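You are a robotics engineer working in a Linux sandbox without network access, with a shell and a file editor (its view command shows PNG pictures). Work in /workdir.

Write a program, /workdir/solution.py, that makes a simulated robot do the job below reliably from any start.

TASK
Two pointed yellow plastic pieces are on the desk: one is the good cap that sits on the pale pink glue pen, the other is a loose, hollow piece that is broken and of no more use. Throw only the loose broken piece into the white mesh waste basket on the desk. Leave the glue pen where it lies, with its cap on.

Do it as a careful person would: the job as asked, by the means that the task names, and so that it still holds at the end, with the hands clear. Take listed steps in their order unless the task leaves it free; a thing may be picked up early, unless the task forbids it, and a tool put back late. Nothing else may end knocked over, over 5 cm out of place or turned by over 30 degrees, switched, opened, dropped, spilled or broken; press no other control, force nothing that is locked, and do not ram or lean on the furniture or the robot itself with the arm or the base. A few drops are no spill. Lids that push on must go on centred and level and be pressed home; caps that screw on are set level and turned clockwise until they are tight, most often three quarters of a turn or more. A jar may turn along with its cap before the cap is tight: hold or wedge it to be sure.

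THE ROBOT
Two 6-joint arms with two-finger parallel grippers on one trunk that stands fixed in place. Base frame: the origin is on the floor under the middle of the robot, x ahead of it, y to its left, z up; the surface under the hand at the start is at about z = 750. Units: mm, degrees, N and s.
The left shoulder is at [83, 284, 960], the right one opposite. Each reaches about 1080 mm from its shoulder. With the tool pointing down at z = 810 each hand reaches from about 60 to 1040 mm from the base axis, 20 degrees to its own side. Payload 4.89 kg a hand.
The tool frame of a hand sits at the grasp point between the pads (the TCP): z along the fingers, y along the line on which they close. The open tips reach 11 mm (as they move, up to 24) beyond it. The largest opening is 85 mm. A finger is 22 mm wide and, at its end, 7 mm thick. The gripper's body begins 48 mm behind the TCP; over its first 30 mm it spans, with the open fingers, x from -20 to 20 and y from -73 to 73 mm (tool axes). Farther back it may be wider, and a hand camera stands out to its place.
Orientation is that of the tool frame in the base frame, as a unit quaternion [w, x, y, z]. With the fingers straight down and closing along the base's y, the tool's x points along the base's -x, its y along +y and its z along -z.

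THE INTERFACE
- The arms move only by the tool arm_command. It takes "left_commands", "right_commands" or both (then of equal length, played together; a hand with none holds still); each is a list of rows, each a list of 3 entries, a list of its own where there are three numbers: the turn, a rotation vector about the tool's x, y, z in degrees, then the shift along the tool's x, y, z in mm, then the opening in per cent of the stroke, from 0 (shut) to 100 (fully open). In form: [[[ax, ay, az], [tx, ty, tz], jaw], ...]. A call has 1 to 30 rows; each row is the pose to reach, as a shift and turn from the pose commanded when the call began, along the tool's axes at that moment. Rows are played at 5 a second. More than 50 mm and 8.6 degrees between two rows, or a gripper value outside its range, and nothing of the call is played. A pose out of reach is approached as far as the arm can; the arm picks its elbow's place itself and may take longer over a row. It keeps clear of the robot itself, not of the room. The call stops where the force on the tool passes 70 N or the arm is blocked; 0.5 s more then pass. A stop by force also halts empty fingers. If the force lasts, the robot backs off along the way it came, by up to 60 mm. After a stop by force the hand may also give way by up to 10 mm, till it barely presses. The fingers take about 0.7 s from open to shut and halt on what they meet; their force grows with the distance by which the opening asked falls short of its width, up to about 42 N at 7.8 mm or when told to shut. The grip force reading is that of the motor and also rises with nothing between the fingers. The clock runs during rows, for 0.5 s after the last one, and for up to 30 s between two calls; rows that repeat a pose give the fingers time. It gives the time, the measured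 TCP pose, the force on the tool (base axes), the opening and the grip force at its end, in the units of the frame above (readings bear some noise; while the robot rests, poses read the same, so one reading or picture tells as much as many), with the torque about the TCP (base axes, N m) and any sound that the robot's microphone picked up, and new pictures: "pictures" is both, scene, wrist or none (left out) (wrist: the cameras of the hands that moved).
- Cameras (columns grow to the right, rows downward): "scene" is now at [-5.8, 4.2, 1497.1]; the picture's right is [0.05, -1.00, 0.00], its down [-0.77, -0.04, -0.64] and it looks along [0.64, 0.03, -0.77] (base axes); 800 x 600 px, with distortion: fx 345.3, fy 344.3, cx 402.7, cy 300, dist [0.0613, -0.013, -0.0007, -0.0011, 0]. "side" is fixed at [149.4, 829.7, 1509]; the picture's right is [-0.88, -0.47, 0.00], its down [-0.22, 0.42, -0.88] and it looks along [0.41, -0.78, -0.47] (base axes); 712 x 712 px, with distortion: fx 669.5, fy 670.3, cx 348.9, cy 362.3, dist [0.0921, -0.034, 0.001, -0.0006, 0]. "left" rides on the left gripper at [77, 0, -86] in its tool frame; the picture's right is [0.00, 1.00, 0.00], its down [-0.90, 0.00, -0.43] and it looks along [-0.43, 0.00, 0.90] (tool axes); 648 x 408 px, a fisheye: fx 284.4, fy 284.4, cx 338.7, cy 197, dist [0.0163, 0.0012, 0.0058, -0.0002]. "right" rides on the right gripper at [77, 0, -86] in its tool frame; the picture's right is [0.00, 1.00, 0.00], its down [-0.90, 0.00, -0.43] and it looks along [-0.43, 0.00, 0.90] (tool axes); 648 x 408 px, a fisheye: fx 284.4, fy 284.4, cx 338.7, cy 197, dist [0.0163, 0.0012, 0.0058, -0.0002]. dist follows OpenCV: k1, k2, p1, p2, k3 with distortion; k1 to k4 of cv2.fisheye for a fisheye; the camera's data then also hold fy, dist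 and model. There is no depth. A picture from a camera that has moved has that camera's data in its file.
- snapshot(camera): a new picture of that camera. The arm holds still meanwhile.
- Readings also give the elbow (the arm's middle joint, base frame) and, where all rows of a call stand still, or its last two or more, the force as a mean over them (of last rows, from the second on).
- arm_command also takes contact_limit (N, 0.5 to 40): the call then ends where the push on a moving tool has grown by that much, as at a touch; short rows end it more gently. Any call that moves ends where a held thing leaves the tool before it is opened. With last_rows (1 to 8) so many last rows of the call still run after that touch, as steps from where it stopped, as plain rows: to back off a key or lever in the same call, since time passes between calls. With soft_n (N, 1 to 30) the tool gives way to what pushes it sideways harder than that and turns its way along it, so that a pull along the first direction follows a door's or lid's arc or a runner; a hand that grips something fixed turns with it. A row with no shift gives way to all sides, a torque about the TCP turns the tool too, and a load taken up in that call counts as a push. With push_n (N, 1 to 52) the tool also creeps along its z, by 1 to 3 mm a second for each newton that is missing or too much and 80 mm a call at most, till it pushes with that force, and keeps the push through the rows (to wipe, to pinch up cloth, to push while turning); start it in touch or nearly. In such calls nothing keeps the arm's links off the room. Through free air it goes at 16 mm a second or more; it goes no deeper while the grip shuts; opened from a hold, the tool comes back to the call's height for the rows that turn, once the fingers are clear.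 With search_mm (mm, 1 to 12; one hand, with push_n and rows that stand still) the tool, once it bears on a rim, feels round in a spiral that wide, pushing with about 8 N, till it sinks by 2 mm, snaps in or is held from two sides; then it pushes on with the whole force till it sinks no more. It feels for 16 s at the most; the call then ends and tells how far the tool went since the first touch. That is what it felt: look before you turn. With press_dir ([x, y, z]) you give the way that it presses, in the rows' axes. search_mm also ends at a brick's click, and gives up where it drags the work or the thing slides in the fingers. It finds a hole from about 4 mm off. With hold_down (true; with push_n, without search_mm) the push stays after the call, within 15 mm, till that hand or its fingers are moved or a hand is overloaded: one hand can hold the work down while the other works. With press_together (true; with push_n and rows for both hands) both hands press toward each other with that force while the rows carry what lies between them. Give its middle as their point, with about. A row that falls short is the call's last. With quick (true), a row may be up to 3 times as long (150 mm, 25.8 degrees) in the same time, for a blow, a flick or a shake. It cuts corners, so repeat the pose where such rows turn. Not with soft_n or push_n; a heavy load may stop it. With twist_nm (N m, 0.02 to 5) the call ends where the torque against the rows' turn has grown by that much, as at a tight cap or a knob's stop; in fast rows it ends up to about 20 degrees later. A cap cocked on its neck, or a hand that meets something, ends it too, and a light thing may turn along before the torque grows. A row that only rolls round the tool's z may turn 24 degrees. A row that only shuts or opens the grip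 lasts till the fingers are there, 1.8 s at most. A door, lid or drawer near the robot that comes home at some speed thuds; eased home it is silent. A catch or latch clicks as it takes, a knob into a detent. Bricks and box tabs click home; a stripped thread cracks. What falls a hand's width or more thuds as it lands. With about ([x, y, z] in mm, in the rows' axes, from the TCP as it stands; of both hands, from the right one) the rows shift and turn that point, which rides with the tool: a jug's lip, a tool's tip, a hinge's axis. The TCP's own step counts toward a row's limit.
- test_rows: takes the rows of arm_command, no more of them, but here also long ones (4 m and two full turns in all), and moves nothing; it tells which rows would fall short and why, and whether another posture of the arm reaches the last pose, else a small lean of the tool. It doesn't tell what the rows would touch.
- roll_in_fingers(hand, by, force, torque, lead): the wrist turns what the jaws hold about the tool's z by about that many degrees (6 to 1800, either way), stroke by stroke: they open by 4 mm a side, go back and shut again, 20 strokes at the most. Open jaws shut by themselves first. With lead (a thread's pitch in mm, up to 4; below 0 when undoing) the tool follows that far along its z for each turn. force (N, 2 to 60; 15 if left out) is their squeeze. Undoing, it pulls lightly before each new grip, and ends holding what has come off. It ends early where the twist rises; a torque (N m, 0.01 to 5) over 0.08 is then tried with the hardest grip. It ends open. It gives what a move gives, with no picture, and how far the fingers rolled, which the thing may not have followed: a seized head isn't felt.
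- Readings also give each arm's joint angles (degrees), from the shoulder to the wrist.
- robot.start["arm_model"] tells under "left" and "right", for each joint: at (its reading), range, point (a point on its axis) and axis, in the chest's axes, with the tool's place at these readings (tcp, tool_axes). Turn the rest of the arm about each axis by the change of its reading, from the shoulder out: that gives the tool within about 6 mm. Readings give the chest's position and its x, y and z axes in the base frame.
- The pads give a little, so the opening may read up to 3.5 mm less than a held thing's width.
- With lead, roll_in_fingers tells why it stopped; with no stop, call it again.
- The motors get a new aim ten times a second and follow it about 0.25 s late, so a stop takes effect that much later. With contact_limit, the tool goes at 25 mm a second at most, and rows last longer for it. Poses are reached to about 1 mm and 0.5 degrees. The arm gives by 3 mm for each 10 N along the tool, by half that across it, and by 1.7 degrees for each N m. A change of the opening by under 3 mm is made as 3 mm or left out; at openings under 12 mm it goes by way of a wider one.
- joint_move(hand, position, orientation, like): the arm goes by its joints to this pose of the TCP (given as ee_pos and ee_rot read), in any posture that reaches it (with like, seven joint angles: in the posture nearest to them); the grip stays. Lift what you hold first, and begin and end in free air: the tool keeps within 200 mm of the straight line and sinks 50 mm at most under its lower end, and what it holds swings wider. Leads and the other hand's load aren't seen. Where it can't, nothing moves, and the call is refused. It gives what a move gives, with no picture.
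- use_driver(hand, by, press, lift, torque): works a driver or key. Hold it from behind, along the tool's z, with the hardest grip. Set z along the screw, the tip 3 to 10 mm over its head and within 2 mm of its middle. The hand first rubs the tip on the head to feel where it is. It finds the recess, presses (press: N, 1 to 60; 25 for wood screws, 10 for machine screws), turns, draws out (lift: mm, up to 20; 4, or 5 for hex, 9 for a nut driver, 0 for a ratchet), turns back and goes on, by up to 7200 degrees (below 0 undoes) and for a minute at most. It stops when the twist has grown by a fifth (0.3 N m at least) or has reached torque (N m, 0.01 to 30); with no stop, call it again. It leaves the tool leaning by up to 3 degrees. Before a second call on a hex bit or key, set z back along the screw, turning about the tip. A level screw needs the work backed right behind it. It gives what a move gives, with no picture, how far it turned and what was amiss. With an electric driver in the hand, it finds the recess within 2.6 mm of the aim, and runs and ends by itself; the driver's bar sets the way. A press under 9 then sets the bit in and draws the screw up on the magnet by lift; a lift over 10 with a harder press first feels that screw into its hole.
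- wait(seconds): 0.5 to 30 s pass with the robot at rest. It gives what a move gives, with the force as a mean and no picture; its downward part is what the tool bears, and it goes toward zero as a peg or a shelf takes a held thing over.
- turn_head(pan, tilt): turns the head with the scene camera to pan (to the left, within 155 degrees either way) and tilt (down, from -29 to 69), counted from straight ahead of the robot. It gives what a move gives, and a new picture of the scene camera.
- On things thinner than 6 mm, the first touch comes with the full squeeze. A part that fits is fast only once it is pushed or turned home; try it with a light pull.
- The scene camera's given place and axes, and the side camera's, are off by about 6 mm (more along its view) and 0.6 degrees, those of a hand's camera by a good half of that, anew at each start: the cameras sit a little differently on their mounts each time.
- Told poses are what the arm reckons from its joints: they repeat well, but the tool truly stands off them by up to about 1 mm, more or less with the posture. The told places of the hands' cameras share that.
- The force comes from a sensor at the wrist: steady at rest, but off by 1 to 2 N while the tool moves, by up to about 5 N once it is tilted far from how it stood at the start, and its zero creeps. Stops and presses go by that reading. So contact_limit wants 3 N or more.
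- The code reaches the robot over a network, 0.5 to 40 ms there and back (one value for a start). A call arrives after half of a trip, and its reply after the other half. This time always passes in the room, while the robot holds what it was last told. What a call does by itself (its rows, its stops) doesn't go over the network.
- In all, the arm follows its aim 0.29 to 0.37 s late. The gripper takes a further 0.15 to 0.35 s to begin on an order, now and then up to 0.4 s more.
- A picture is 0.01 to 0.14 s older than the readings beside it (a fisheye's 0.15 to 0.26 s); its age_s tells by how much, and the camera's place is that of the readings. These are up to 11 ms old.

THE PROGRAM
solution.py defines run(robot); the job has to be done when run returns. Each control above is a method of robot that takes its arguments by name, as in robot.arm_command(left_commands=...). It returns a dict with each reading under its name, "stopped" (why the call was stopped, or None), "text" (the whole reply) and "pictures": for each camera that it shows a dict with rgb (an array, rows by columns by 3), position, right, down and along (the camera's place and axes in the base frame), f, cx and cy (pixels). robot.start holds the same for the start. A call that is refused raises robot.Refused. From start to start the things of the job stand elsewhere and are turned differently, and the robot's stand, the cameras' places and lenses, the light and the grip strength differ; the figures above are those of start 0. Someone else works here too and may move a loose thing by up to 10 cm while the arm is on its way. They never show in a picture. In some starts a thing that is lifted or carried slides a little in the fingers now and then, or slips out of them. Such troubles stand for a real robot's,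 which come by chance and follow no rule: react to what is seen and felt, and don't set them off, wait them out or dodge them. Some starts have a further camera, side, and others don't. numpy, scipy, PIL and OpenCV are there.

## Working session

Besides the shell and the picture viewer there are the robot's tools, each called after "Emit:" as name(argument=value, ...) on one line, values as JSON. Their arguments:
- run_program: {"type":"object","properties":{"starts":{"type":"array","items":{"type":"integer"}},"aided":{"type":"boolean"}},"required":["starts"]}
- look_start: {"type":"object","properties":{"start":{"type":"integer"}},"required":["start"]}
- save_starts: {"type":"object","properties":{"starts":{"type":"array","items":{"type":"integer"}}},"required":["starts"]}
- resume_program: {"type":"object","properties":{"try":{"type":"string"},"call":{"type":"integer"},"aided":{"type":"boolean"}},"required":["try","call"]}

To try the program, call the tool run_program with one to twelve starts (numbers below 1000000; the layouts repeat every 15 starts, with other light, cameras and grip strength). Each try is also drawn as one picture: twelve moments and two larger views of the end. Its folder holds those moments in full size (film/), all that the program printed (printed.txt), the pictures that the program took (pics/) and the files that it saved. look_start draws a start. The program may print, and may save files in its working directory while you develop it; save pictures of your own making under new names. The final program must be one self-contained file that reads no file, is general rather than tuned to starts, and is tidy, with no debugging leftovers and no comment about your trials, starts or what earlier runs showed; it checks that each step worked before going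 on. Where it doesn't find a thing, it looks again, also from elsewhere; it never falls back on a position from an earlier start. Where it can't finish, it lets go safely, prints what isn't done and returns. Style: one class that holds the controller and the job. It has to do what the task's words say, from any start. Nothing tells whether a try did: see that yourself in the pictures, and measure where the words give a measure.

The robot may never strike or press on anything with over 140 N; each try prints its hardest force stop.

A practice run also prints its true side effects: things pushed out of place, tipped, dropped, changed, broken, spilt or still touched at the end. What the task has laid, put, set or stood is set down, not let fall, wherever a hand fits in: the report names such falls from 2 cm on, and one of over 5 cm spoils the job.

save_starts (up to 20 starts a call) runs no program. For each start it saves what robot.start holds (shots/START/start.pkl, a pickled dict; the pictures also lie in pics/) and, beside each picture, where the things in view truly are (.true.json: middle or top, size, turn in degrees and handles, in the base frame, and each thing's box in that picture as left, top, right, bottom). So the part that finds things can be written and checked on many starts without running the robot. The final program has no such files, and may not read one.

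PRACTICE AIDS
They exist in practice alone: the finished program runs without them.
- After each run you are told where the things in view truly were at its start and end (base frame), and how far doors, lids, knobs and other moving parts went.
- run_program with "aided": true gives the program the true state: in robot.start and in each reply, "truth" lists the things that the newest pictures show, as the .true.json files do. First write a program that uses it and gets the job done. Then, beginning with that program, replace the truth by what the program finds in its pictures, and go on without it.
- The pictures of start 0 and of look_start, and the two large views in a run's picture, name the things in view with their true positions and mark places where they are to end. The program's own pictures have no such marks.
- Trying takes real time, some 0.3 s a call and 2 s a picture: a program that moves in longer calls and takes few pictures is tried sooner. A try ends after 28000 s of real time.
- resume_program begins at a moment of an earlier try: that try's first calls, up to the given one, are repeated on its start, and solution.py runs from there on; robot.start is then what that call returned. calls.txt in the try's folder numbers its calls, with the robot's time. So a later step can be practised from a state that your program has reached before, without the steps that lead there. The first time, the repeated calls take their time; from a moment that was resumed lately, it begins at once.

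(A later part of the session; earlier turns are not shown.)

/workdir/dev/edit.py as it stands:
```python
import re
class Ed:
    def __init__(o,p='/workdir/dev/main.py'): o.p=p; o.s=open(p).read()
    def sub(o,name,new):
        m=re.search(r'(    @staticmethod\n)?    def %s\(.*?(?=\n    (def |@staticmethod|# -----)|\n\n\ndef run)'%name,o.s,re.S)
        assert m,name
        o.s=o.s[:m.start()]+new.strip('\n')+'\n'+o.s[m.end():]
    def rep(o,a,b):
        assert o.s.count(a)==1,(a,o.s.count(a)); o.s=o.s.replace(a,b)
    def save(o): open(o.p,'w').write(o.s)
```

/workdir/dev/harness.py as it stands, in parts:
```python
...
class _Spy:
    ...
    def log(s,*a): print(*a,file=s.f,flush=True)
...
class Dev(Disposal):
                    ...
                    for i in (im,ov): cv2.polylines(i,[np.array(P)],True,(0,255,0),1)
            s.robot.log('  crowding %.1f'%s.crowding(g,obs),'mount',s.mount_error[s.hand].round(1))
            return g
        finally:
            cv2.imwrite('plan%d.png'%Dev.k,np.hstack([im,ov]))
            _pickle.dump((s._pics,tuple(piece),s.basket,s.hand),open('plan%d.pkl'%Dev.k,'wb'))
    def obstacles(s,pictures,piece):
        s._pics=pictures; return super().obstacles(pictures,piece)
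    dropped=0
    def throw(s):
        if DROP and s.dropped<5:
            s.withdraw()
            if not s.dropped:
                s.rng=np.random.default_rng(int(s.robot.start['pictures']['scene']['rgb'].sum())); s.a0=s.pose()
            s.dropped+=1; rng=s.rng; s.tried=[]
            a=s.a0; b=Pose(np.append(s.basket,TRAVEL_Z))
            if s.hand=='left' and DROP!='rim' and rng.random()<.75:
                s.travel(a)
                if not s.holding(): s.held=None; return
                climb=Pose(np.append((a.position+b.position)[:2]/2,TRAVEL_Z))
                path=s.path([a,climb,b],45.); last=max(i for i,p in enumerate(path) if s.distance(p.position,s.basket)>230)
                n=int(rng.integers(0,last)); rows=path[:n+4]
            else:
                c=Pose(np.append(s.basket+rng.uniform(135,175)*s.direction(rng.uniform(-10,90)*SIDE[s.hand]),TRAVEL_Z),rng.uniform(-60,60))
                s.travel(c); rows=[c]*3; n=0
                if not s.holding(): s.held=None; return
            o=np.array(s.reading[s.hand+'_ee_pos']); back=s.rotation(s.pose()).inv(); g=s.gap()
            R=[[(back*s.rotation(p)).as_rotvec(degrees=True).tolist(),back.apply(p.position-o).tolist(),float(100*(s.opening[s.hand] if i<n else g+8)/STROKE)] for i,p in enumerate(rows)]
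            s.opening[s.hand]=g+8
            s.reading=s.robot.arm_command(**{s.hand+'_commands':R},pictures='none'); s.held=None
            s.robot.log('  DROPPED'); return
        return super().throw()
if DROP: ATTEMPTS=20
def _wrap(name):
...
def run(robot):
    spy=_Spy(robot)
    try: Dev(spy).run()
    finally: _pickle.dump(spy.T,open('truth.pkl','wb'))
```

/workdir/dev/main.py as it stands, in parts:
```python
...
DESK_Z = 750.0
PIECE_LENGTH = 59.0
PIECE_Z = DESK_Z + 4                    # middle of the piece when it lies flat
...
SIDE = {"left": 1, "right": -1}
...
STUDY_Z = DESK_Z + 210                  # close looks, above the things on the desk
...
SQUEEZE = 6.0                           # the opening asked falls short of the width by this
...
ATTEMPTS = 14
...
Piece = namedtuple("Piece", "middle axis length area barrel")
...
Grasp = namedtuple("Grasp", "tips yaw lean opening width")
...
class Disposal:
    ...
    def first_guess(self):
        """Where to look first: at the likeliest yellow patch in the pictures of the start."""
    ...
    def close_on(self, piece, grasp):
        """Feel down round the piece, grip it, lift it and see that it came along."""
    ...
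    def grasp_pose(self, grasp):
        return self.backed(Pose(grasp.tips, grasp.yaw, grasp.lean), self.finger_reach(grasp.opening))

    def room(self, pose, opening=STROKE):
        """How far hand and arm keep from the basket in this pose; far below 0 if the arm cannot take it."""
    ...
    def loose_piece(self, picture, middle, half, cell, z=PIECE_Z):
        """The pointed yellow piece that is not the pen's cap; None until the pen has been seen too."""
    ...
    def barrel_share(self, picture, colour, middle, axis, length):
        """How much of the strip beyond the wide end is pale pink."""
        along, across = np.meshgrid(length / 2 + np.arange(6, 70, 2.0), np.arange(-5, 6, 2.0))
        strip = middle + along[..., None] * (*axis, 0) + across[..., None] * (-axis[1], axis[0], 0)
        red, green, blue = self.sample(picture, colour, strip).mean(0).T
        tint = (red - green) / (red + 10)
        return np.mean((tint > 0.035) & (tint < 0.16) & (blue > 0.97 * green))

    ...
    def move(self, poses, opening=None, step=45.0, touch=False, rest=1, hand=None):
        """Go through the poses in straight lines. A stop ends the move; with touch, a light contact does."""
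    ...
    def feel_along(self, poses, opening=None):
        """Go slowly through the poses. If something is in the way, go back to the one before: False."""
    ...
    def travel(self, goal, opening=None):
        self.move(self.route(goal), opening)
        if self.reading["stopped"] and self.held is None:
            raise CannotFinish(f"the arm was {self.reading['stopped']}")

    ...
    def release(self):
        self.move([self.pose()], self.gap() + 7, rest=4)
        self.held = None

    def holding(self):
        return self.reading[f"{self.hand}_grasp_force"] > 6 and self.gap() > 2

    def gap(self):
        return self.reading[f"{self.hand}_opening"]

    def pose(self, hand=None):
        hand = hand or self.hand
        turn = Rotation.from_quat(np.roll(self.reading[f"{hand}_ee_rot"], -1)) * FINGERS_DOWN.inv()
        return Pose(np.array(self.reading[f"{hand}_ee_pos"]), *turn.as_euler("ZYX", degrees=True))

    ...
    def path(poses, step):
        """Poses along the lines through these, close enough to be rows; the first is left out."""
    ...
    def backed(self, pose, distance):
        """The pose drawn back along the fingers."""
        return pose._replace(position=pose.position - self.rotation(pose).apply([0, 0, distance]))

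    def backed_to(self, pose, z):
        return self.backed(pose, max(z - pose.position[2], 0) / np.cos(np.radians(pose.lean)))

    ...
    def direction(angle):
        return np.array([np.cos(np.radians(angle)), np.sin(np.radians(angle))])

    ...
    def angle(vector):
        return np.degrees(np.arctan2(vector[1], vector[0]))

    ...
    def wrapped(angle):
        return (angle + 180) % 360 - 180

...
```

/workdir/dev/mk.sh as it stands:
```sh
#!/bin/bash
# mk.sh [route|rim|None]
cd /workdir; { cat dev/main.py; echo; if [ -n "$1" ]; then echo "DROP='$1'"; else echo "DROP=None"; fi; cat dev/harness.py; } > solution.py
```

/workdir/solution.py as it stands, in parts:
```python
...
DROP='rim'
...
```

View /tmp/p.png

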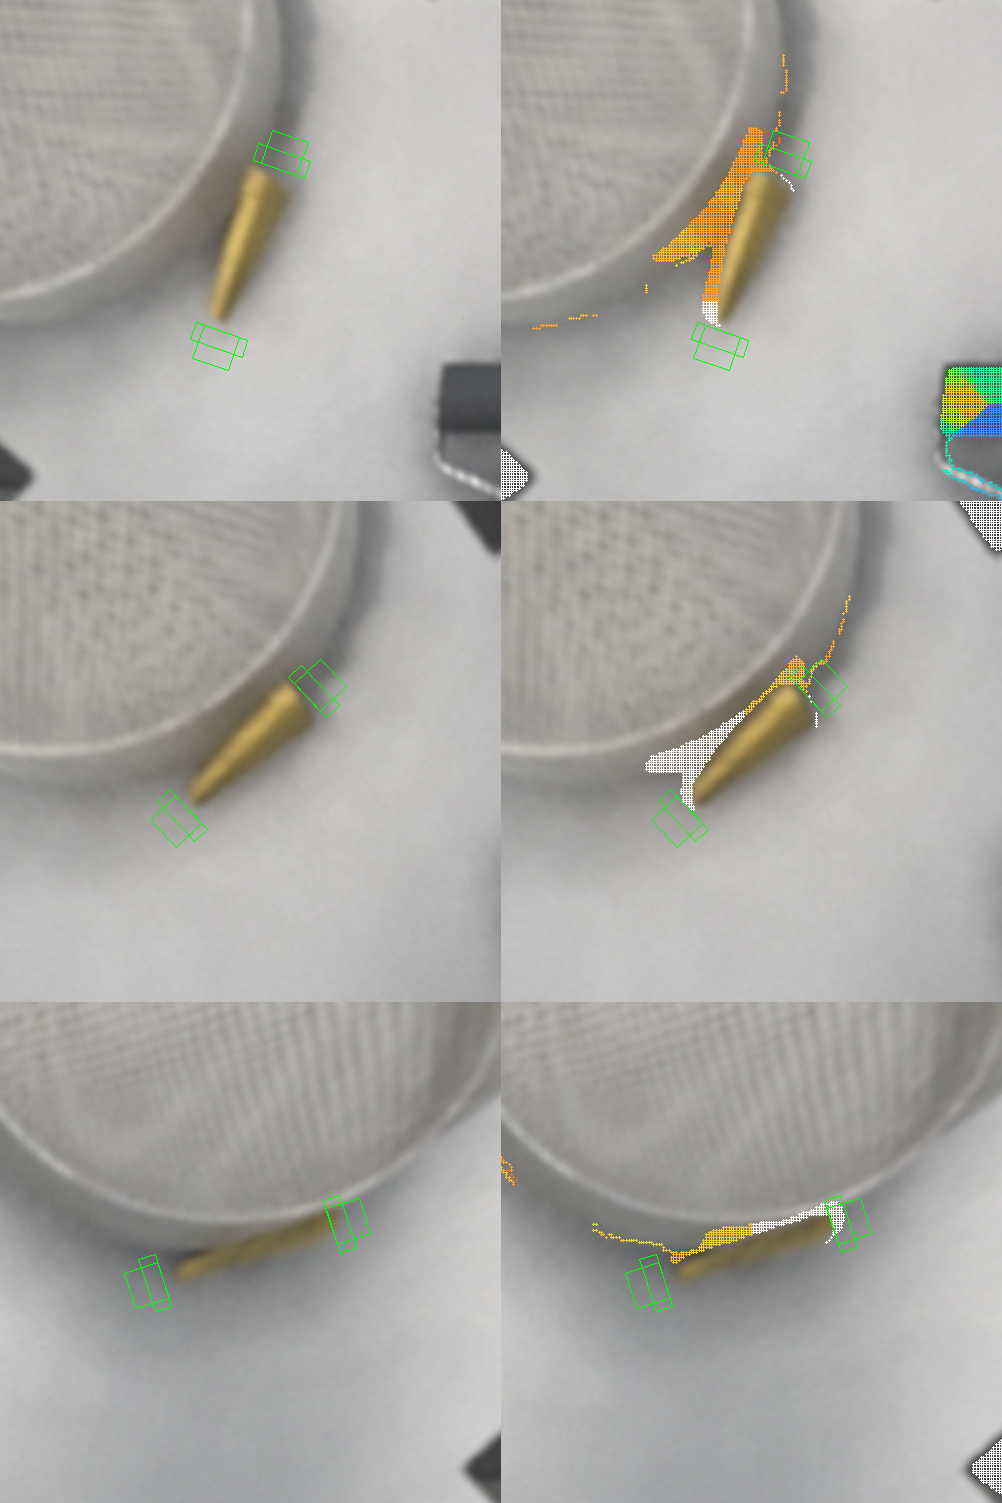

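```bash
cd /workdir && awk '/DROPPED/{n++} n>=4' runs/014_start56/log.txt | cut -c1-170 | grep -v loose_piece | sed -n 125,215p
```

```text
    #261 549.6 left [497.9, -6.4, 1110.7] 85.3 0.1   
   find_basket -> [416.  -8.] 
    #264 551.2 left [463.1, 22.1, 1110.8] 85.3 0.0   
   find_basket -> [418. -10.] 
   lies_in_basket -> False ([448.0, 95.0, 757.0], -18.0, 90)
    #267 553.0 left [445.0, 92.0, 1111.1] 85.3 0.0   
    #269 555.1 left [656.4, 181.8, 1109.7] 85.0 0.2   
    #271 557.1 left [408.9, 225.5, 1110.6] 85.3 0.1   
   search -> Piece([449.6  93.4 754. ] ang 161 L 57.0 pink 0.00) 
   find_basket -> [420.  -8.] 
    #276 565.6 left [482.3, 208.2, 959.0] 85.0 0.0 T  
    #278 569.4 left [437.8, 268.3, 960.8] 85.3 0.0 T  
    #280 575.1 left [553.0, 234.8, 958.6] 85.3 0.0 T  
   study -> Piece([450.7  98.6 758.5] ang -23 L 57.0 pink 0.00) ([448.0, 95.0, 757.0], -18.0, 90)
  crowding 3.4 mount [ 1.9  0.8 -5.9]
   plan_grasp -> Grasp([449.6  99.1 756.3] yaw -113 lean -40 open 65.5 w 58.0) 
    #282 580.2 left [517.6, 256.6, 960.6] 85.3 0.1 T  
    #283 588.8 left [467.4, 142.2, 810.9] 65.9 0.0 T  
   yellow_share -> 0.93 
    #285 592.2 left [454.3, 109.0, 770.5] 65.9 0.3 T stopped in row 14 (left hand): the force on the tool changed b 
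   yellow_share -> 0.8 
    #287 593.3 left [455.3, 110.4, 772.5] 65.9 0.0   
    #288 595.1 left [455.6, 110.8, 772.9] 51.8 0.2   
    #289 596.9 left [455.4, 110.9, 773.9] 45.7 0.0  stopped in row 4 (left hand): the held thing left the tool; th 
    #290 598.7 left [455.5, 111.0, 774.3] 40.0 0.6   
    #291 600.5 left [456.2, 111.5, 776.1] 34.6 0.2  stopped in row 2 (left hand): the held thing left the tool; th 
    #292 602.3 left [456.4, 111.3, 776.6] 30.2 0.3  stopped in row 4 (left hand): the held thing left the tool; th 
    #293 604.2 left [456.4, 111.3, 776.6] 37.4 0.0   
   close_on -> False 
   pick_up -> False 
    #294 606.3 left [519.0, 252.9, 960.0] 37.4 0.0   
    #295 611.9 left [496.9, -7.8, 1111.1] 85.3 0.0   
   find_basket -> [414. -14.] 
    #298 613.6 left [461.5, 16.3, 1110.9] 85.3 0.0   
   find_basket -> [412. -16.] 
   lies_in_basket -> False ([433.0, 94.0, 757.0], -15.0, 90)
    #301 615.8 left [426.9, 93.4, 1111.2] 85.3 0.1   
    #303 617.9 left [650.8, 174.7, 1109.7] 85.3 0.0   
    #305 620.0 left [402.3, 218.2, 1110.9] 85.3 0.0   
   search -> Piece([434.  92. 754.] ang 164 L 58.9 pink 0.00) 
   find_basket -> [416. -14.] 
    #310 628.9 left [344.2, 170.9, 960.1] 85.3 0.1 T  
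    #312 632.7 left [270.6, 156.0, 960.2] 85.3 0.1 T  
    #314 638.3 left [349.1, 246.6, 960.2] 85.3 0.0 T  
   study -> Piece([433.2  95.9 759.4] ang -18 L 63.1 pink 0.00) ([433.0, 94.0, 757.0], -15.0, 90)
  crowding 3.6 mount [ 2.   0.8 -5.7]
   plan_grasp -> Grasp([432.   96.3 757.2] yaw -108 lean -40 open 70.6 w 63.1) 
    #316 647.4 left [484.0, 257.7, 959.8] 85.3 0.1 T  
    #317 656.0 left [445.7, 139.5, 811.6] 71.3 0.1 T  
   yellow_share -> 0.73 
    #319 659.2 left [435.9, 108.0, 772.2] 71.3 0.0 T stopped in row 13 (left hand): the force on the tool changed b 
   yellow_share -> 0.71 
    #321 660.2 left [436.5, 110.2, 774.2] 71.3 0.1   
    #322 662.0 left [436.6, 110.2, 774.2] 57.2 0.1   
    #323 663.8 left [436.6, 110.2, 774.2] 51.1 0.0   
    #324 665.6 left [436.6, 110.3, 774.4] 45.7 0.3   
    #325 667.4 left [437.0, 110.6, 775.3] 40.0 1.2   
    #326 669.3 left [437.9, 110.7, 777.3] 33.8 0.1  stopped in row 2 (left hand): the held thing left the tool; th 
    #327 670.9 left [438.0, 110.8, 777.4] 40.7 0.2   
   close_on -> False 
   pick_up -> False 
    #328 672.9 left [485.8, 257.3, 960.2] 40.7 0.0   
    #329 678.5 left [492.1, -14.4, 1110.5] 85.3 0.1   
   find_basket -> [412. -20.] 
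    #332 680.4 left [459.0, 10.7, 1111.4] 85.3 0.1   
   find_basket -> [412. -20.] 
   lies_in_basket -> False ([418.0, 92.0, 757.0], -5.0, 88)
    #335 682.8 left [411.3, 91.6, 1110.6] 85.3 0.0   
    #337 684.9 left [650.3, 171.2, 1112.4] 85.3 0.0   
    #339 686.9 left [402.7, 213.5, 1111.5] 85.3 0.0   
   search -> Piece([418.6  89.8 754. ] ang -8 L 57.6 pink 0.00) 
   find_basket -> [414. -18.] 
    #344 695.8 left [330.1, 170.9, 959.7] 85.3 0.1 T  
    #346 699.6 left [257.1, 157.4, 960.4] 85.3 0.1 T  
    #348 705.2 left [337.3, 246.4, 959.5] 85.3 0.1 T  
   study -> Piece([421.1  91.4 754. ] ang -9 L 63.2 pink 0.00) ([418.0, 92.0, 757.0], -5.0, 88)
  crowding 41.4 mount [ 2.   0.6 -5.3]
   plan_grasp -> Grasp([419.9  91.6 755.8] yaw -99 lean -40 open 70.7 w 63.2) 
    #350 713.3 left [447.8, 260.5, 959.8] 85.3 0.0 T  
    #351 721.9 left [426.3, 136.9, 810.6] 71.3 0.0 T  
   yellow_share -> 0.92 
    #353 725.2 left [422.3, 103.7, 771.3] 61.6 2.0 T stopped in row 13 (left hand): the force on the tool changed b 
   yellow_share -> 0.4 
    #355 726.9 left [422.2, 105.3, 771.1] 70.9 0.1   
    #356 728.9 left [422.2, 105.6, 772.0] 58.0 0.0   
    #357 731.5 left [422.5, 105.7, 772.9] 51.8 0.0  stopped in row 4 (left hand): the held thing left the tool; th 
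    #358 733.1 left [423.0, 105.9, 773.8] 46.4 1.1   
    #359 735.5 left [422.9, 106.3, 774.6] 37.1 3.3  stopped in row 4 (left hand): the held thing left the tool; th 
    #360 736.5 left [423.8, 106.3, 775.9] 32.0 3.7  stopped in row 1 (left hand): the held thing left the tool; th 
    #361 739.3 left [423.9, 106.5, 776.4] 39.2 0.1   
   close_on -> False 
```

```bash
cd /workdir && cp dev/main.py dev/main_v3.py && cat > /tmp/e.py <<'EOF'
import sys; sys.path.insert(0,'/workdir/dev')
from edit import Ed
e=Ed()
e.rep('Piece = namedtuple("Piece", "middle axis length area barrel")','Piece = namedtuple("Piece", "middle tip axis length area barrel")')
e.rep('''            patches.append(Piece(centre, axis, length, area, self.barrel_share(picture, colour, centre, axis, length)))''',
'''            barrel = self.barrel_share(picture, colour, centre, axis, length)
            patches.append(Piece(centre, centre[:2] - axis * length / 2, axis, length, area, barrel))''')
e.rep('''        piece = self.loose_piece(sightings[0][1], piece.middle, 130, 0.7, PIECE_Z + (rise if rise > 4 else 0))
        if piece is None:
            return None, None
''','''        flat, picture = sightings[0]
        piece = self.loose_piece(picture, piece.middle, 130, 0.7, PIECE_Z + rise) if rise > 4 else flat
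        if piece is None:
            return None, None
        if rise < 10 and piece.axis @ flat.axis > 0:
            piece = piece._replace(tip=flat.tip)    # on edge, it still rests on its tip
''')
e.sub('grasps','''
    def holds(self, piece):
        """Where the fingers can take the piece: end to end, or across it, square on or askew.

        Each hold is its middle, the line of closing, the width, a cost and a further cost per degree
        of lean. Leaning fingers reach the desk with one corner only, which must not miss the tip.
        """
        middle, along = piece.middle[:2], piece.axis
        across = np.array([-along[1], along[0]])
        for at_tip, at_end in product((-6, -3, 0, 3, 6), repeat=2):
            tip, end = piece.tip + at_tip * across, middle + along * piece.length / 2 + at_end * across
            cost = 8 + 0.06 * (at_tip ** 2 + at_end ** 2) + 0.5 * (at_tip - at_end) ** 2
            yield ((tip + end) / 2, self.direction(self.angle(end - tip)), max(piece.length, PIECE_LENGTH - 1),
                   cost, 6 + at_tip ** 2 / 3)
        for (station, cost), twist in product(((17, 0), (9, 8), (0, 25), (-9, 60)), (0, -20, 20, -40, 40)):
            point, closing = middle + station * along, self.direction(self.angle(across) + twist)
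            s, t = ((piece.area - point) @ np.array([(closing[1], -closing[0]), closing]).T).T
            low, high = np.percentile(t[abs(s) < 11], [1, 99])
            yield point + (low + high) / 2 * closing, closing, high - low + 1, cost + 2 * abs(twist), 3.4

    def grasps(self, piece):
        """The ways to take the piece, each with a cost."""
        floor = max(piece.middle[2] - 8, DESK_Z)
        for (point, closing, width, cost, lean_cost), gaps, sign, lean in product(
                self.holds(piece), product((2.5, 5.0), repeat=2), (1, -1), range(-40, 41, 10)):
            yaw = self.angle(sign * np.array([closing[1], -closing[0]]))
            point = point + closing * (gaps[1] - gaps[0]) / 2 - self.direction(yaw) * np.clip(lean / 2.5, -7, 7)
            tips = np.append(point, floor + 9 * abs(np.sin(np.radians(lean))))
            yield (cost + 2 * gaps.count(2.5) + abs(lean) * lean_cost + abs(yaw) / 60,
                   Grasp(tips, yaw, lean, width + sum(gaps), width))
''')
e.rep('''        return self.close_on(seen, grasp._replace(tips=grasp.tips + seen.middle - piece.middle))''',
'''        if abs(grasp.lean) <= 10:               # a slanting view is too inexact to aim by
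            grasp = grasp._replace(tips=grasp.tips + seen.middle - piece.middle)
        return self.close_on(seen, grasp)''')
e.rep('''        for _ in range(5):
            self.move([self.pose()], max(min(self.gap(), grasp.width) - SQUEEZE, 0), rest=3)
            if self.holding() and self.gap() - self.opening[self.hand] > SQUEEZE / 2:
                break
''','''        narrowest = PIECE_LENGTH - 9 if grasp.width > PIECE_LENGTH - 9 else 3
        for _ in range(5):
            self.move([self.pose()], max(min(self.gap(), grasp.width) - SQUEEZE, 0), rest=3)
            if self.gap() < narrowest or self.holding() and self.gap() - self.opening[self.hand] > SQUEEZE / 2:
                break
''')
e.save()
EOF
python3 /tmp/e.py; cat dev/replan.py; grep -h -B3 "close_on -> True" runs/01[1-4]_*/log.txt | grep "#" | awk '{print $(NF-1)}' | sort -n | uniq -c | tail -30
```

```text
import sys,glob,pickle; sys.path.insert(0,'/workdir/dev')
from main import *
from multiprocessing import Pool
class R: start={}; Refused=Exception
def f(p):
    pics,piece,basket,hand=pickle.load(open(p,'rb')); d=Disposal(R); d.basket=basket; d.hand=hand; piece=Piece(*piece)
    o=d.obstacles(pics,piece); g=d.plan_grasp(piece,o)
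    al=sorted(((c+d.crowding(x,o),x) for c,x in d.grasps(piece) if c<150),key=lambda t:t[0])
    cross=next((c for c,x in al if x.width<50),0); ee=next((c for c,x in al if x.width>50 and x.lean==0),0)
    return '%s yaw%.0f lean%d w%.0f open%.0f crowd%.0f | best cross %.0f, end-end %.0f'%(p[5:],g.yaw,g.lean,g.width,g.opening,d.crowding(g,o),cross,ee)
if __name__=='__main__':
    cv2.setNumThreads(1)
    print('\n'.join(Pool(4).map(f,sorted(sum((glob.glob(a) for a in sys.argv[1:]),[])))))
      2 15.1
      3 15.2
      2 15.5
      1 15.6
      2 16.4
      4 16.8
      4 17.2
      2 17.6
      4 18.0
      2 18.7
      4 18.8
      2 19.1
      2 19.4
      2 19.6
      4 20.0
      4 20.1
      2 20.3
      8 20.4
      2 20.5
     18 20.7
     30 20.8
     16 20.9
      2 57.1
      2 57.2
      2 58.5
     28 58.8
     12 58.9
      4 59.1
     18 59.2
      2 59.6
```

```bash
cd /workdir && python3 - <<'EOF'
import sys; sys.path.insert(0,'/workdir/dev')
from edit import Ed
e=Ed()
e.rep('narrowest = PIECE_LENGTH - 9 if grasp.width > PIECE_LENGTH - 9 else 3','narrowest = PIECE_LENGTH - 4 if grasp.width > PIECE_LENGTH - 4 else 3')
e.save()
e=Ed('/workdir/dev/replan.py')
e.rep('piece=Piece(*piece)','piece=Piece(*piece) if len(piece)==6 else Piece(piece[0],piece[0][:2]-piece[1]*piece[2]/2,*piece[1:])')
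e.rep("o=d.obstacles(pics,piece); g=","import time; o=d.obstacles(pics,piece); t=time.time(); g=")
e.rep("    al=sorted","    t=time.time()-t\n    al=sorted")
e.rep("return '%s yaw","return '%.1fs '%t+'%s yaw")
e.save()
e=Ed('/workdir/dev/harness.py')
e.rep("    dropped=0\n","    def first_guess(s):\n        return np.array([780.,330.]) if DROP=='resume' else super().first_guess()\n    dropped=0\n")
e.rep("if DROP and s.dropped<5:","if DROP and DROP!='resume' and s.dropped<5:")
e.rep("if DROP: ATTEMPTS=20","if DROP: ATTEMPTS=5 if DROP=='resume' else 20")
e.rep("    spy=_Spy(robot)\n","    spy=_Spy(robot); spy.start.setdefault('pictures',{})\n")
e.save()
EOF
python3 dev/replan.py 'runs/01[1-4]_*/plan1.pkl'; dev/mk.sh resume; sed -n 120,128p runs/014_start56/calls.txt
```

```text
0.4s 011_start37/plan1.pkl yaw36 lean0 w58 open66 crowd5 | best cross 148, end-end 17
0.5s 011_start38/plan1.pkl yaw35 lean0 w59 open66 crowd2 | best cross 110, end-end 17
0.4s 011_start39/plan1.pkl yaw35 lean0 w58 open66 crowd4 | best cross 125, end-end 16
0.5s 011_start40/plan1.pkl yaw35 lean0 w59 open66 crowd2 | best cross 100, end-end 17
0.5s 011_start41/plan1.pkl yaw32 lean0 w58 open66 crowd36 | best cross 145, end-end 52
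0.5s 011_start42/plan1.pkl yaw35 lean0 w58 open66 crowd3 | best cross 112, end-end 17
0.4s 012_start43/plan1.pkl yaw36 lean0 w58 open66 crowd2 | best cross 107, end-end 17
0.5s 012_start44/plan1.pkl yaw35 lean0 w58 open66 crowd3 | best cross 83, end-end 18
0.6s 012_start45/plan1.pkl yaw32 lean0 w58 open66 crowd54 | best cross 173, end-end 72
0.4s 012_start46/plan1.pkl yaw35 lean0 w58 open66 crowd7 | best cross 132, end-end 19
0.4s 012_start47/plan1.pkl yaw36 lean0 w59 open66 crowd6 | best cross 131, end-end 17
0.4s 012_start48/plan1.pkl yaw35 lean0 w58 open66 crowd3 | best cross 107, end-end 18
0.4s 013_start49/plan1.pkl yaw32 lean0 w58 open66 crowd4 | best cross 181, end-end 20
0.5s 013_start50/plan1.pkl yaw32 lean0 w59 open66 crowd64 | best cross 141, end-end 82
0.4s 013_start51/plan1.pkl yaw35 lean0 w58 open66 crowd14 | best cross 232, end-end 24
0.5s 013_start52/plan1.pkl yaw32 lean0 w58 open66 crowd26 | best cross 169, end-end 44
0.3s 013_start53/plan1.pkl yaw35 lean0 w58 open66 crowd7 | best cross 119, end-end 18
0.3s 013_start54/plan1.pkl yaw35 lean0 w58 open66 crowd2 | best cross 147, end-end 17
0.4s 014_start50/plan1.pkl yaw32 lean0 w58 open66 crowd44 | best cross 213, end-end 61
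0.4s 014_start55/plan1.pkl yaw35 lean0 w59 open66 crowd4 | best cross 149, end-end 19
0.3s 014_start56/plan1.pkl yaw35 lean0 w58 open66 crowd4 | best cross 161, end-end 16
0.4s 014_start57/plan1.pkl yaw35 lean0 w58 open66 crowd6 | best cross 209, end-end 17
120 283.6 s arm_command
121 283.6 s snapshot
122 285.2 s arm_command
123 291.2 s arm_command
124 292.4 s arm_command
125 293.6 s arm_command
126 295.8 s arm_command
127 295.8 s snapshot
128 295.8 s snapshot
```

```bash
cd /workdir && sed -i 's/+ 0.5 \* (at_tip - at_end) \*\* 2/+ 2 * (at_tip - at_end) ** 2/' dev/main.py && python3 dev/replan.py 'runs/01[1-4]_*/plan1.pkl' | grep -c "yaw3[56]"; dev/mk.sh resume
```

```text
22
```

Emit:
resume_program(try="014_start56", call=126, aided=true)

```text
start 56: the program ran to its end; ended at 377 s after 43 calls; force stops 0; side effects: none; picture: runs/015_start56/film.png
truly, at the start (base frame, mm): empty tool sheath middle [766.0, 338.0, 754.0], turned -55.0 degrees; waste paper basket middle [420.0, -4.0, 895.0], turned 102.0 degrees; glue pen middle [798.0, 350.0, 757.0], turned -147.0 degrees
truly, at the end (base frame, mm): empty tool sheath middle [427.0, -49.0, 758.0], turned 26.0 degrees; waste paper basket middle [420.0, -4.0, 895.0], turned 102.0 degrees; glue pen middle [798.0, 350.0, 757.0], turned -147.0 degrees; bottle lid middle [952.0, 337.0, 916.0], turned -90.0 degrees; drink bottle middle [952.0, 337.0, 830.0], turned -90.0 degrees; glue pen cap middle [827.0, 306.0, 757.0], turned -147.0 degrees; foam tape roll middle [867.0, 354.0, 771.0], turned -50.0 degrees; tape runner middle [678.0, 378.0, 761.0], turned -93.0 degrees; double-sided tape roll middle [738.0, 228.0, 756.0], turned -90.0 degrees; dotted washi tape strip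 middle [809.0, 396.0, 750.0], its own corners [[794.0, 406.0, 750.0], [791.0, 391.0, 750.0], [825.0, 386.0, 750.0], [827.0, 401.0, 750.0]], 100% lying open; brayer roller middle [625.0, 205.0, 758.0], turned -90.0 degrees; floral card middle [870.0, 218.0, 751.0], its own corners [[834.0, 271.0, 751.0], [810.0, 198.0, 751.0], [906.0, 166.0, 751.0], [931.0, 238.0, 751.0]], 100% lying open; style card middle [844.0, 184.0, 750.0], turned -90.0 degrees; word label die-cut middle [755.0, 465.0, 750.0], turned -90.0 degrees; lace strip middle [845.0, 173.0, 751.0], its own corners [[803.0, 202.0, 751.0], [797.0, 179.0, 751.0], [886.0, 145.0, 751.0], [893.0, 168.0, 751.0]], 100% lying open; cellophane sleeve middle [801.0, 465.0, 750.0], its own corners [[751.0, 523.0, 750.0], [737.0, 424.0, 750.0], [851.0, 408.0, 750.0], [865.0, 507.0, 750.0]], 100% lying open
truly, parts that move: album cover turns from 0 (shut) to 186 (open) degrees: -0 at the start, -0 to -0 on the way, -0 at the end; brayer drum turns from 0 (shut) to 360 (open) degrees: -0 at the start, -0 to -0 on the way, -0 at the end; tweezer leg turns from 0 (shut) to 3 (open) degrees: -0 at the start, -0 to -0 on the way, -0 at the end; tape runner roller turns from 0 (shut) to 360 (open) degrees: -0 at the start, -0 to -0 on the way, -0 at the end
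Done: the loose piece is in the basket, and the glue pen has its cap on.
```

Emit:
resume_program(try="014_start56", call=225, aided=true)

```text
start 56: the program ran to its end; ended at 566 s after 43 calls; force stops 0; side effects: none; picture: runs/016_start56/film.png
truly, at the start (base frame, mm): empty tool sheath middle [766.0, 338.0, 754.0], turned -55.0 degrees; waste paper basket middle [420.0, -4.0, 895.0], turned 102.0 degrees; glue pen middle [798.0, 350.0, 757.0], turned -147.0 degrees
truly, at the end (base frame, mm): empty tool sheath middle [497.0, -50.0, 757.0], turned 74.0 degrees; waste paper basket middle [419.0, -10.0, 895.0], turned 102.0 degrees; glue pen middle [798.0, 350.0, 757.0], turned -147.0 degrees; bottle lid middle [952.0, 337.0, 916.0], turned -90.0 degrees; drink bottle middle [952.0, 337.0, 830.0], turned -90.0 degrees; glue pen cap middle [827.0, 306.0, 757.0], turned -147.0 degrees; foam tape roll middle [867.0, 354.0, 771.0], turned -50.0 degrees; double-sided tape roll middle [738.0, 228.0, 756.0], turned -90.0 degrees; tape runner middle [678.0, 378.0, 761.0], turned -93.0 degrees; dotted washi tape strip middle [809.0, 396.0, 750.0], its own corners [[794.0, 406.0, 750.0], [791.0, 391.0, 750.0], [825.0, 386.0, 750.0], [827.0, 401.0, 750.0]], 100% lying open; brayer roller middle [625.0, 205.0, 758.0], turned -90.0 degrees; floral card middle [870.0, 218.0, 751.0], its own corners [[834.0, 271.0, 751.0], [810.0, 198.0, 751.0], [906.0, 166.0, 751.0], [931.0, 238.0, 751.0]], 100% lying open; style card middle [844.0, 184.0, 750.0], turned -90.0 degrees; lace strip middle [845.0, 173.0, 751.0], its own corners [[803.0, 202.0, 751.0], [797.0, 179.0, 751.0], [886.0, 145.0, 751.0], [893.0, 168.0, 751.0]], 100% lying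 open; word label die-cut middle [755.0, 465.0, 750.0], turned -90.0 degrees; net rosette middle [749.0, 130.0, 754.0], turned -90.0 degrees
truly, parts that move: brayer drum turns from 0 (shut) to 360 (open) degrees: -0 at the start, -0 to -0 on the way, -0 at the end; tweezer leg turns from 0 (shut) to 3 (open) degrees: -0 at the start, -0 to -0 on the way, -0 at the end; album cover turns from 0 (shut) to 186 (open) degrees: -0 at the start, -0 to -0 on the way, -0 at the end; tape runner roller turns from 0 (shut) to 360 (open) degrees: -0 at the start, -0 to -0 on the way, -0 at the end; album ring half turns from 0 (shut) to 100 (open) degrees: 0 at the start, 0 to 0 on the way, 0 at the end
Done: the loose piece is in the basket, and the glue pen has its cap on.
```

Emit:
resume_program(try="014_start56", call=329, aided=true)

```text
start 56: the program ran to its end; ended at 766 s after 49 calls; force stops 0; side effects: none; picture: runs/017_start56/film.png
truly, at the start (base frame, mm): empty tool sheath middle [766.0, 338.0, 754.0], turned -55.0 degrees; waste paper basket middle [420.0, -4.0, 895.0], turned 102.0 degrees; glue pen middle [798.0, 350.0, 757.0], turned -147.0 degrees
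truly, at the end (base frame, mm): empty tool sheath middle [452.0, -44.0, 758.0], turned 67.0 degrees; waste paper basket middle [412.0, -23.0, 895.0], turned 103.0 degrees; glue pen middle [798.0, 350.0, 757.0], turned -147.0 degrees; bottle lid middle [952.0, 337.0, 916.0], turned -90.0 degrees; drink bottle middle [952.0, 337.0, 830.0], turned -90.0 degrees; glue pen cap middle [827.0, 306.0, 757.0], turned -147.0 degrees; foam tape roll middle [867.0, 354.0, 771.0], turned -50.0 degrees; tape runner middle [678.0, 378.0, 761.0], turned -93.0 degrees; double-sided tape roll middle [738.0, 228.0, 756.0], turned -90.0 degrees; dotted washi tape strip middle [809.0, 396.0, 750.0], its own corners [[794.0, 406.0, 750.0], [791.0, 391.0, 750.0], [825.0, 386.0, 750.0], [827.0, 401.0, 750.0]], 100% lying open; brayer roller middle [625.0, 205.0, 758.0], turned -90.0 degrees; floral card middle [870.0, 218.0, 751.0], its own corners [[834.0, 271.0, 751.0], [810.0, 198.0, 751.0], [906.0, 166.0, 751.0], [931.0, 238.0, 751.0]], 100% lying open; style card middle [844.0, 184.0, 750.0], turned -90.0 degrees; word label die-cut middle [755.0, 465.0, 750.0], turned -90.0 degrees; lace strip middle [845.0, 173.0, 751.0], its own corners [[803.0, 202.0, 751.0], [797.0, 179.0, 751.0], [886.0, 145.0, 751.0], [893.0, 168.0, 751.0]], 100% lying open; cellophane sleeve middle [801.0, 465.0, 750.0], its own corners [[751.0, 523.0, 750.0], [737.0, 424.0, 750.0], [851.0, 408.0, 750.0], [865.0, 507.0, 750.0]], 100% lying open
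truly, parts that move: brayer drum turns from 0 (shut) to 360 (open) degrees: -0 at the start, -0 to -0 on the way, -0 at the end; tweezer leg turns from 0 (shut) to 3 (open) degrees: -0 at the start, -0 to -0 on the way, -0 at the end; lamp head turns from -25 (shut) to 50 (open) degrees: -0 at the start, -0 to -0 on the way, -0 at the end; album cover turns from 0 (shut) to 186 (open) degrees: -0 at the start, -0 to -0 on the way, -0 at the end; tape runner roller turns from 0 (shut) to 360 (open) degrees: -0 at the start, -0 to -0 on the way, -0 at the end
Done: the loose piece is in the basket, and the glue pen has its cap on.
```

```bash
cd /workdir && for k in 015 016 017; do python3 dev/sum.py $k; done
```

```text
56 377.0s looks2 at([514,75,757],-63,90) yaw-155lean-40open69.9w59.9/c18 OK | => [427.0, -49.0, 758.0], 26.0, 0) DONE
56 565.6s looks2 at([466,94,757],-23,90) yaw-113lean-40open65.5w58.0/c78 OK | => [497.0, -50.0, 757.0], 74.0, 178) DONE
56 766.4s looks5 at([418,92,757],-5,88) yaw-95lean-40open73.6w63.6/c19 SLIP@420.7,99.2,770.4 OK | => [452.0, -44.0, 758.0], 67.0, 0) DONE
```

```bash
cd /workdir && python3 - <<'EOF'
import sys; sys.path.insert(0,'/workdir/dev')
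from edit import Ed
e=Ed('/workdir/dev/harness.py')
e.rep("            if s.hand=='left' and DROP!='rim'","""            if DROP=='foot':
                for _ in range(3000):
                    an=rng.uniform(-10,110)*SIDE[s.hand]; sg=rng.choice([-1,1])
                    g=Grasp(np.append(s.basket+rng.uniform(112,135)*s.direction(an),DESK_Z+rng.uniform(25,45)),s.wrapped(an+90+90*sg+rng.uniform(-30,30)),-sg*35,s.gap()+8,0)
                    c=s.grasp_pose(g)
                    if all(s.room(s.backed(c,b),g.opening)>6 for b in range(0,300,30)): break
                s.travel(s.backed_to(c,STUDY_Z)); s.feel_along([c])
                s.release(); s.robot.log('  DROPPED'); return
            if s.hand=='left' and DROP!='rim'""")
e.save()
EOF
dev/mk.sh foot
```

```text
(no output)
```

Emit:
run_program(starts=[58,59,60,61], aided=true)

```text
start 58: the program ran to its end; ended at 619 s after 275 calls; force stops 0; side effects: none; picture: runs/018_start58/film.png
truly, at the start (base frame, mm): empty tool sheath middle [766.0, 288.0, 754.0], turned -55.0 degrees; waste paper basket middle [414.0, -77.0, 895.0], turned -98.0 degrees; glue pen middle [798.0, 300.0, 757.0], turned -147.0 degrees
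truly, at the end (base frame, mm): empty tool sheath middle [349.0, -85.0, 758.0], turned 54.0 degrees; waste paper basket middle [407.0, -104.0, 895.0], turned -97.0 degrees; glue pen middle [798.0, 300.0, 757.0], turned -147.0 degrees; bottle lid middle [952.0, 287.0, 916.0], turned -90.0 degrees; drink bottle middle [952.0, 287.0, 830.0], turned -90.0 degrees; glue pen cap middle [827.0, 256.0, 757.0], turned -147.0 degrees; foam tape roll middle [867.0, 304.0, 771.0], turned -50.0 degrees; double-sided tape roll middle [738.0, 178.0, 756.0], turned -90.0 degrees; tape runner middle [678.0, 328.0, 761.0], turned -93.0 degrees; dotted washi tape strip middle [809.0, 346.0, 750.0], its own corners [[793.0, 356.0, 750.0], [791.0, 341.0, 750.0], [825.0, 336.0, 750.0], [827.0, 351.0, 750.0]], 100% lying open; brayer roller middle [625.0, 155.0, 758.0], turned -90.0 degrees; floral card middle [870.0, 168.0, 751.0], its own corners [[834.0, 221.0, 751.0], [810.0, 148.0, 751.0], [906.0, 116.0, 751.0], [931.0, 188.0, 751.0]], 100% lying open; style card middle [844.0, 134.0, 750.0], turned -90.0 degrees; word label die-cut middle [755.0, 415.0, 750.0], turned -90.0 degrees; lace strip middle [845.0, 123.0, 751.0], its own corners [[803.0, 152.0, 751.0], [797.0, 129.0, 751.0], [886.0, 95.0, 751.0], [893.0, 118.0, 751.0]], 100% lying open; net rosette middle [749.0, 80.0, 754.0], turned -90.0 degrees
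truly, parts that move: album cover turns from 0 (shut) to 186 (open) degrees: -0 at the start, -0 to -0 on the way, -0 at the end; tape runner roller turns from 0 (shut) to 360 (open) degrees: -0 at the start, -0 to -0 on the way, -0 at the end; brayer drum turns from 0 (shut) to 360 (open) degrees: -0 at the start, -0.2 to -0 on the way, -0.2 at the end; tweezer leg turns from 0 (shut) to 3 (open) degrees: -0 at the start, -0 to -0 on the way, -0 at the end; album ring half turns from 0 (shut) to 100 (open) degrees: 0 at the start, 0 to 0 on the way, 0 at the end
Done: the loose piece is in the basket, and the glue pen has its cap on.

start 59: the program ran to its end; ended at 665 s after 307 calls; force stops 0; side effects: none; picture: runs/018_start59/film.png
truly, at the start (base frame, mm): empty tool sheath middle [766.0, 388.0, 754.0], turned -55.0 degrees; waste paper basket middle [420.0, -36.0, 895.0], turned -90.0 degrees; glue pen middle [798.0, 400.0, 757.0], turned -147.0 degrees
truly, at the end (base frame, mm): empty tool sheath middle [331.0, -45.0, 781.0], turned -3.0 degrees; waste paper basket middle [412.0, -50.0, 895.0], turned -88.0 degrees; glue pen middle [798.0, 400.0, 757.0], turned -147.0 degrees; bottle lid middle [952.0, 387.0, 916.0], turned -90.0 degrees; drink bottle middle [952.0, 387.0, 830.0], turned -90.0 degrees; glue pen cap middle [827.0, 356.0, 757.0], turned -147.0 degrees; foam tape roll middle [867.0, 404.0, 771.0], turned -50.0 degrees; tape runner middle [678.0, 428.0, 761.0], turned -93.0 degrees; double-sided tape roll middle [738.0, 278.0, 756.0], turned -90.0 degrees; dotted washi tape strip middle [809.0, 446.0, 750.0], its own corners [[794.0, 456.0, 750.0], [791.0, 441.0, 750.0], [825.0, 436.0, 750.0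], [827.0, 451.0, 750.0]], 100% lying open; brayer roller middle [625.0, 255.0, 758.0], turned -90.0 degrees; floral card middle [870.0, 268.0, 751.0], its own corners [[834.0, 321.0, 751.0], [810.0, 248.0, 751.0], [907.0, 216.0, 751.0], [931.0, 288.0, 751.0]], 100% lying open; style card middle [844.0, 234.0, 750.0], turned -90.0 degrees; word label die-cut middle [755.0, 515.0, 750.0], turned -90.0 degrees; lace strip middle [845.0, 223.0, 751.0], its own corners [[803.0, 252.0, 751.0], [797.0, 229.0, 751.0], [886.0, 195.0, 751.0], [893.0, 218.0, 751.0]], 100% lying open; cellophane sleeve middle [801.0, 515.0, 750.0], its own corners [[751.0, 573.0, 750.0], [737.0, 474.0, 750.0], [851.0, 458.0, 750.0], [865.0, 557.0, 750.0]], 100% lying open
truly, parts that move: album cover turns from 0 (shut) to 186 (open) degrees: -0 at the start, -0 to -0 on the way, -0 at the end; tape runner roller turns from 0 (shut) to 360 (open) degrees: -0 at the start, -0 to -0 on the way, -0 at the end; brayer drum turns from 0 (shut) to 360 (open) degrees: -0 at the start, -0 to -0 on the way, -0 at the end; tweezer leg turns from 0 (shut) to 3 (open) degrees: -0 at the start, -0 to -0 on the way, -0 at the end; album ring half turns from 0 (shut) to 100 (open) degrees: 0 at the start, 0 to 0 on the way, 0 at the end
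Done: the loose piece is in the basket, and the glue pen has its cap on.

start 60: the program ran to its end; ended at 430 s after 188 calls; force stops 0; side effects: none; picture: runs/018_start60/film.png
truly, at the start (base frame, mm): empty tool sheath middle [816.0, 338.0, 754.0], turned -55.0 degrees; waste paper basket middle [474.0, 44.0, 895.0], turned 88.0 degrees; glue pen middle [848.0, 350.0, 757.0], turned -147.0 degrees
truly, at the end (base frame, mm): empty tool sheath middle [447.0, 19.0, 761.0], turned 11.0 degrees; waste paper basket middle [474.0, 44.0, 895.0], turned 88.0 degrees; glue pen middle [848.0, 350.0, 757.0], turned -147.0 degrees; bottle lid middle [1001.0, 338.0, 916.0], turned -90.0 degrees; tape runner middle [728.0, 378.0, 761.0], turned -93.0 degrees; double-sided tape roll middle [788.0, 228.0, 756.0], turned -90.0 degrees; brayer roller middle [675.0, 205.0, 758.0], turned -90.0 degrees; glue pen cap middle [877.0, 307.0, 757.0], turned -147.0 degrees; foam tape roll middle [917.0, 354.0, 771.0], turned -50.0 degrees; drink bottle middle [1001.0, 338.0, 830.0], turned -90.0 degrees; dotted washi tape strip middle [859.0, 396.0, 750.0], its own corners [[843.0, 406.0, 750.0], [841.0, 391.0, 750.0], [875.0, 386.0, 750.0], [877.0, 401.0, 750.0]], 100% lying open; brayer drum middle [675.0, 135.0, 763.0], turned to -0.0 degrees (shut 0.0, open 360.0); word label die-cut middle [805.0, 465.0, 750.0], turned -90.0 degrees; net rosette middle [799.0, 130.0, 754.0], turned -90.0 degrees; washi tape strip middle [774.0, 127.0, 750.0], its own corners [[767.0, 158.0, 750.0], [766.0, 96.0, 750.0], [781.0, 96.0, 750.0], [782.0, 158.0, 750.0]], 100% lying open; style card middle [894.0, 184.0, 750.0], turned -90.0 degrees
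truly, parts that move: brayer drum turns from 0 (shut) to 360 (open) degrees: -0 at the start, -0 to -0 on the way, -0 at the end; album cover turns from 0 (shut) to 186 (open) degrees: -0 at the start, -0 to -0 on the way, -0 at the end; tape runner roller turns from 0 (shut) to 360 (open) degrees: -0 at the start, -0 to -0 on the way, -0 at the end; tweezer leg turns from 0 (shut) to 3 (open) degrees: -0 at the start, -0 to -0 on the way, -0 at the end
Done: the loose piece is in the basket, and the glue pen has its cap on.

start 61: the program ran to its end; ended at 706 s after 285 calls; force stops 0; side effects: none; picture: runs/018_start61/film.png
truly, at the start (base frame, mm): empty tool sheath middle [766.0, 338.0, 754.0], turned -55.0 degrees; waste paper basket middle [434.0, -61.0, 895.0], turned -78.0 degrees; glue pen middle [798.0, 350.0, 757.0], turned -147.0 degrees
truly, at the end (base frame, mm): empty tool sheath middle [354.0, -47.0, 758.0], turned -102.0 degrees; waste paper basket middle [425.0, -69.0, 895.0], turned -78.0 degrees; glue pen middle [798.0, 350.0, 757.0], turned -147.0 degrees; bottle lid middle [952.0, 337.0, 916.0], turned -90.0 degrees; drink bottle middle [952.0, 337.0, 830.0], turned -90.0 degrees; glue pen cap middle [827.0, 306.0, 757.0], turned -147.0 degrees; tape runner middle [678.0, 378.0, 761.0], turned -93.0 degrees; foam tape roll middle [867.0, 354.0, 771.0], turned -50.0 degrees; double-sided tape roll middle [738.0, 228.0, 756.0], turned -90.0 degrees; dotted washi tape strip middle [809.0, 396.0, 750.0], its own corners [[794.0, 406.0, 750.0], [791.0, 391.0, 750.0], [825.0, 386.0, 750.0], [827.0, 401.0, 750.0]], 100% lying open; brayer roller middle [625.0, 205.0, 758.0], turned -90.0 degrees;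 floral card middle [870.0, 218.0, 751.0], its own corners [[834.0, 271.0, 751.0], [810.0, 198.0, 751.0], [906.0, 166.0, 751.0], [931.0, 238.0, 751.0]], 100% lying open; word label die-cut middle [755.0, 465.0, 750.0], turned -90.0 degrees; style card middle [844.0, 184.0, 750.0], turned -90.0 degrees; cellophane sleeve middle [801.0, 465.0, 750.0], its own corners [[751.0, 523.0, 750.0], [737.0, 424.0, 750.0], [851.0, 408.0, 750.0], [865.0, 507.0, 750.0]], 100% lying open; lace strip middle [845.0, 173.0, 751.0], its own corners [[803.0, 202.0, 751.0], [797.0, 179.0, 751.0], [886.0, 145.0, 751.0], [893.0, 168.0, 751.0]], 100% lying open
truly, parts that move: album cover turns from 0 (shut) to 186 (open) degrees: -0 at the start, -0 to -0 on the way, -0 at the end; tape runner roller turns from 0 (shut) to 360 (open) degrees: -0 at the start, -0 to -0 on the way, -0 at the end; brayer drum turns from 0 (shut) to 360 (open) degrees: 0 at the start, 0 to 0 on the way, 0 at the end; tweezer leg turns from 0 (shut) to 3 (open) degrees: -0 at the start, -0 to -0 on the way, -0 at the end; album ring half turns from 0 (shut) to 100 (open) degrees: 0 at the start, 0 to 0 on the way, 0 at the end; lamp head turns from -25 (shut) to 50 (open) degrees: -0 at the start, -0 to -0 on the way, -0 at the end; ink cleaner bottle trigger turns from 0 (shut) to 20 (open) degrees: -0 at the start, -0 to -0 on the way, -0 at the end; lamp switch turns from -10 (shut) to 10 (open) degrees: -10 at the start, -10 to -10 on the way, -10 at the end
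Done: the loose piece is in the basket, and the glue pen has its cap on.
```

```bash
cd /workdir && python3 dev/sum.py 018
```

```text
58 619.3s at([766,288,754],-55,0) yaw36lean0open65.9w58.4/c3 SLIP@771.1,288.6,823.4 CLOSEFAIL | at([754,297,754],-49,0) yaw-48lean0open24.3w16.8/c1 OK | 
      DROP at([398,52,754],-84,0) yaw-83lean-20open26.4w16.4/c0 OK | 
      DROP at([577,23,753],-36,178) yaw-126lean0open68.4w58.4/c2 OK | 
      DROP looks3 at([448,20,753],13,178) yaw-147lean-30open34.5w24.5/c0 OK | SLIP@485.5,113.0,959.3 
      DROP at([520,91,754],5,0) yaw6lean0open30.5w20.5/c1 OK | 
      DROP looks3 at([454,27,754],-101,0) yaw-102lean-20open26.7w16.7/c0 SLIP@459.0,47.1,828.7 CLOSEFAIL | at([442,39,754],-88,0) yaw-87lean-20open26.9w16.9/c0 OK | SLIP@431.2,132.4,1111.6 at([526,84,754],-167,0) yaw13lean0open30.6w20.6/c0 OK | SLIP@409.6,-111.9,991.2 => [349.0, -85.0, 758.0], 54.0, 0) DONE
59 664.8s at([766,388,754],-55,0) yaw35lean0open66.0w58.5/c1 | at([749,363,754],-55,0) yaw-55lean0open30.7w20.7/c0 OK | 
      DROP looks2 at([547,55,754],-103,0) yaw-104lean-20open27.6w17.6/c0 SLIP@553.2,74.4,829.4 CLOSEFAIL | looks2 at([544,70,754],-112,0) yaw-113lean-10open27.4w17.4/c0 OK | 
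      DROP at([497,82,753],-143,178) yaw-143lean-20open29.0w19.0/c0 OK | 
      DROP looks2 at([531,39,753],-179,178) yaw-159lean-20open32.7w22.7/c0 SLIP@546.8,49.8,824.2 CLOSEFAIL | looks2 at([531,49,757],-150,90) yaw-128lean-10open22.1w14.6/c4 CLOSEFAIL | looks2 at([530,47,757],-129,90) yaw-129lean-30open19.5w9.5/c0 OK | 
      DROP looks2 at([487,73,753],-122,178) yaw-122lean-20open26.5w16.5/c0 OK | SLIP@628.6,82.8,960.1 
      DROP looks2 at([624,86,757],97,90) yaw-83lean0open19.7w9.7/c4 OK | => [331.0, -45.0, 781.0], -3.0, 89) DONE
60 429.6s at([816,338,754],-55,0) yaw35lean0open65.7w58.2/c9 OK | SLIP@590.0,306.8,959.9 
      DROP at([586,328,753],-31,178) yaw-31lean0open30.7w20.7/c0 OK | 
      DROP at([594,111,753],-140,178) yaw-140lean-30open26.7w16.7/c0 OK | 
      DROP at([436,177,753],-69,178) yaw-69lean-30open26.8w16.8/c0 OK | SLIP@500.3,219.9,844.4 
      DROP at([501,221,753],-96,178) yaw-96lean-10open28.9w18.9/c0 OK | 
      DROP looks2 at([544,183,753],-105,178) yaw-105lean-30open29.1w19.1/c0 OK | => [447.0, 19.0, 761.0], 11.0, 90) DONE
61 706.4s at([766,338,754],-55,0) yaw35lean0open66.1w58.6/c5 OK | SLIP@559.8,173.9,959.4 
      DROP at([588,229,753],77,178) yaw-13lean0open68.7w58.7/c0 OK | 
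      DROP at([530,16,753],-41,178) yaw-131lean-30open68.6w58.6/c3 | at([581,25,753],-41,178) yaw-132lean-20open68.9w58.9/c2 OK | 
      DROP looks2 at([539,-12,753],-63,178) yaw-150lean-30open68.3w58.3/c10 OK | 
      DROP looks2 study:None | looks3 at([540,-17,753],-54,178) yaw-144lean-40open68.3w58.3/c7 CLOSEFAIL | looks2 study:None | looks3 at([536,-15,753],-51,178) yaw-141lean-40open66.3w58.8/c2 OK | 
      DROP at([384,61,753],29,178) yaw-112lean-30open41.0w31.0/c0 OK | => [354.0, -47.0, 758.0], -102.0, 0) DONE
```

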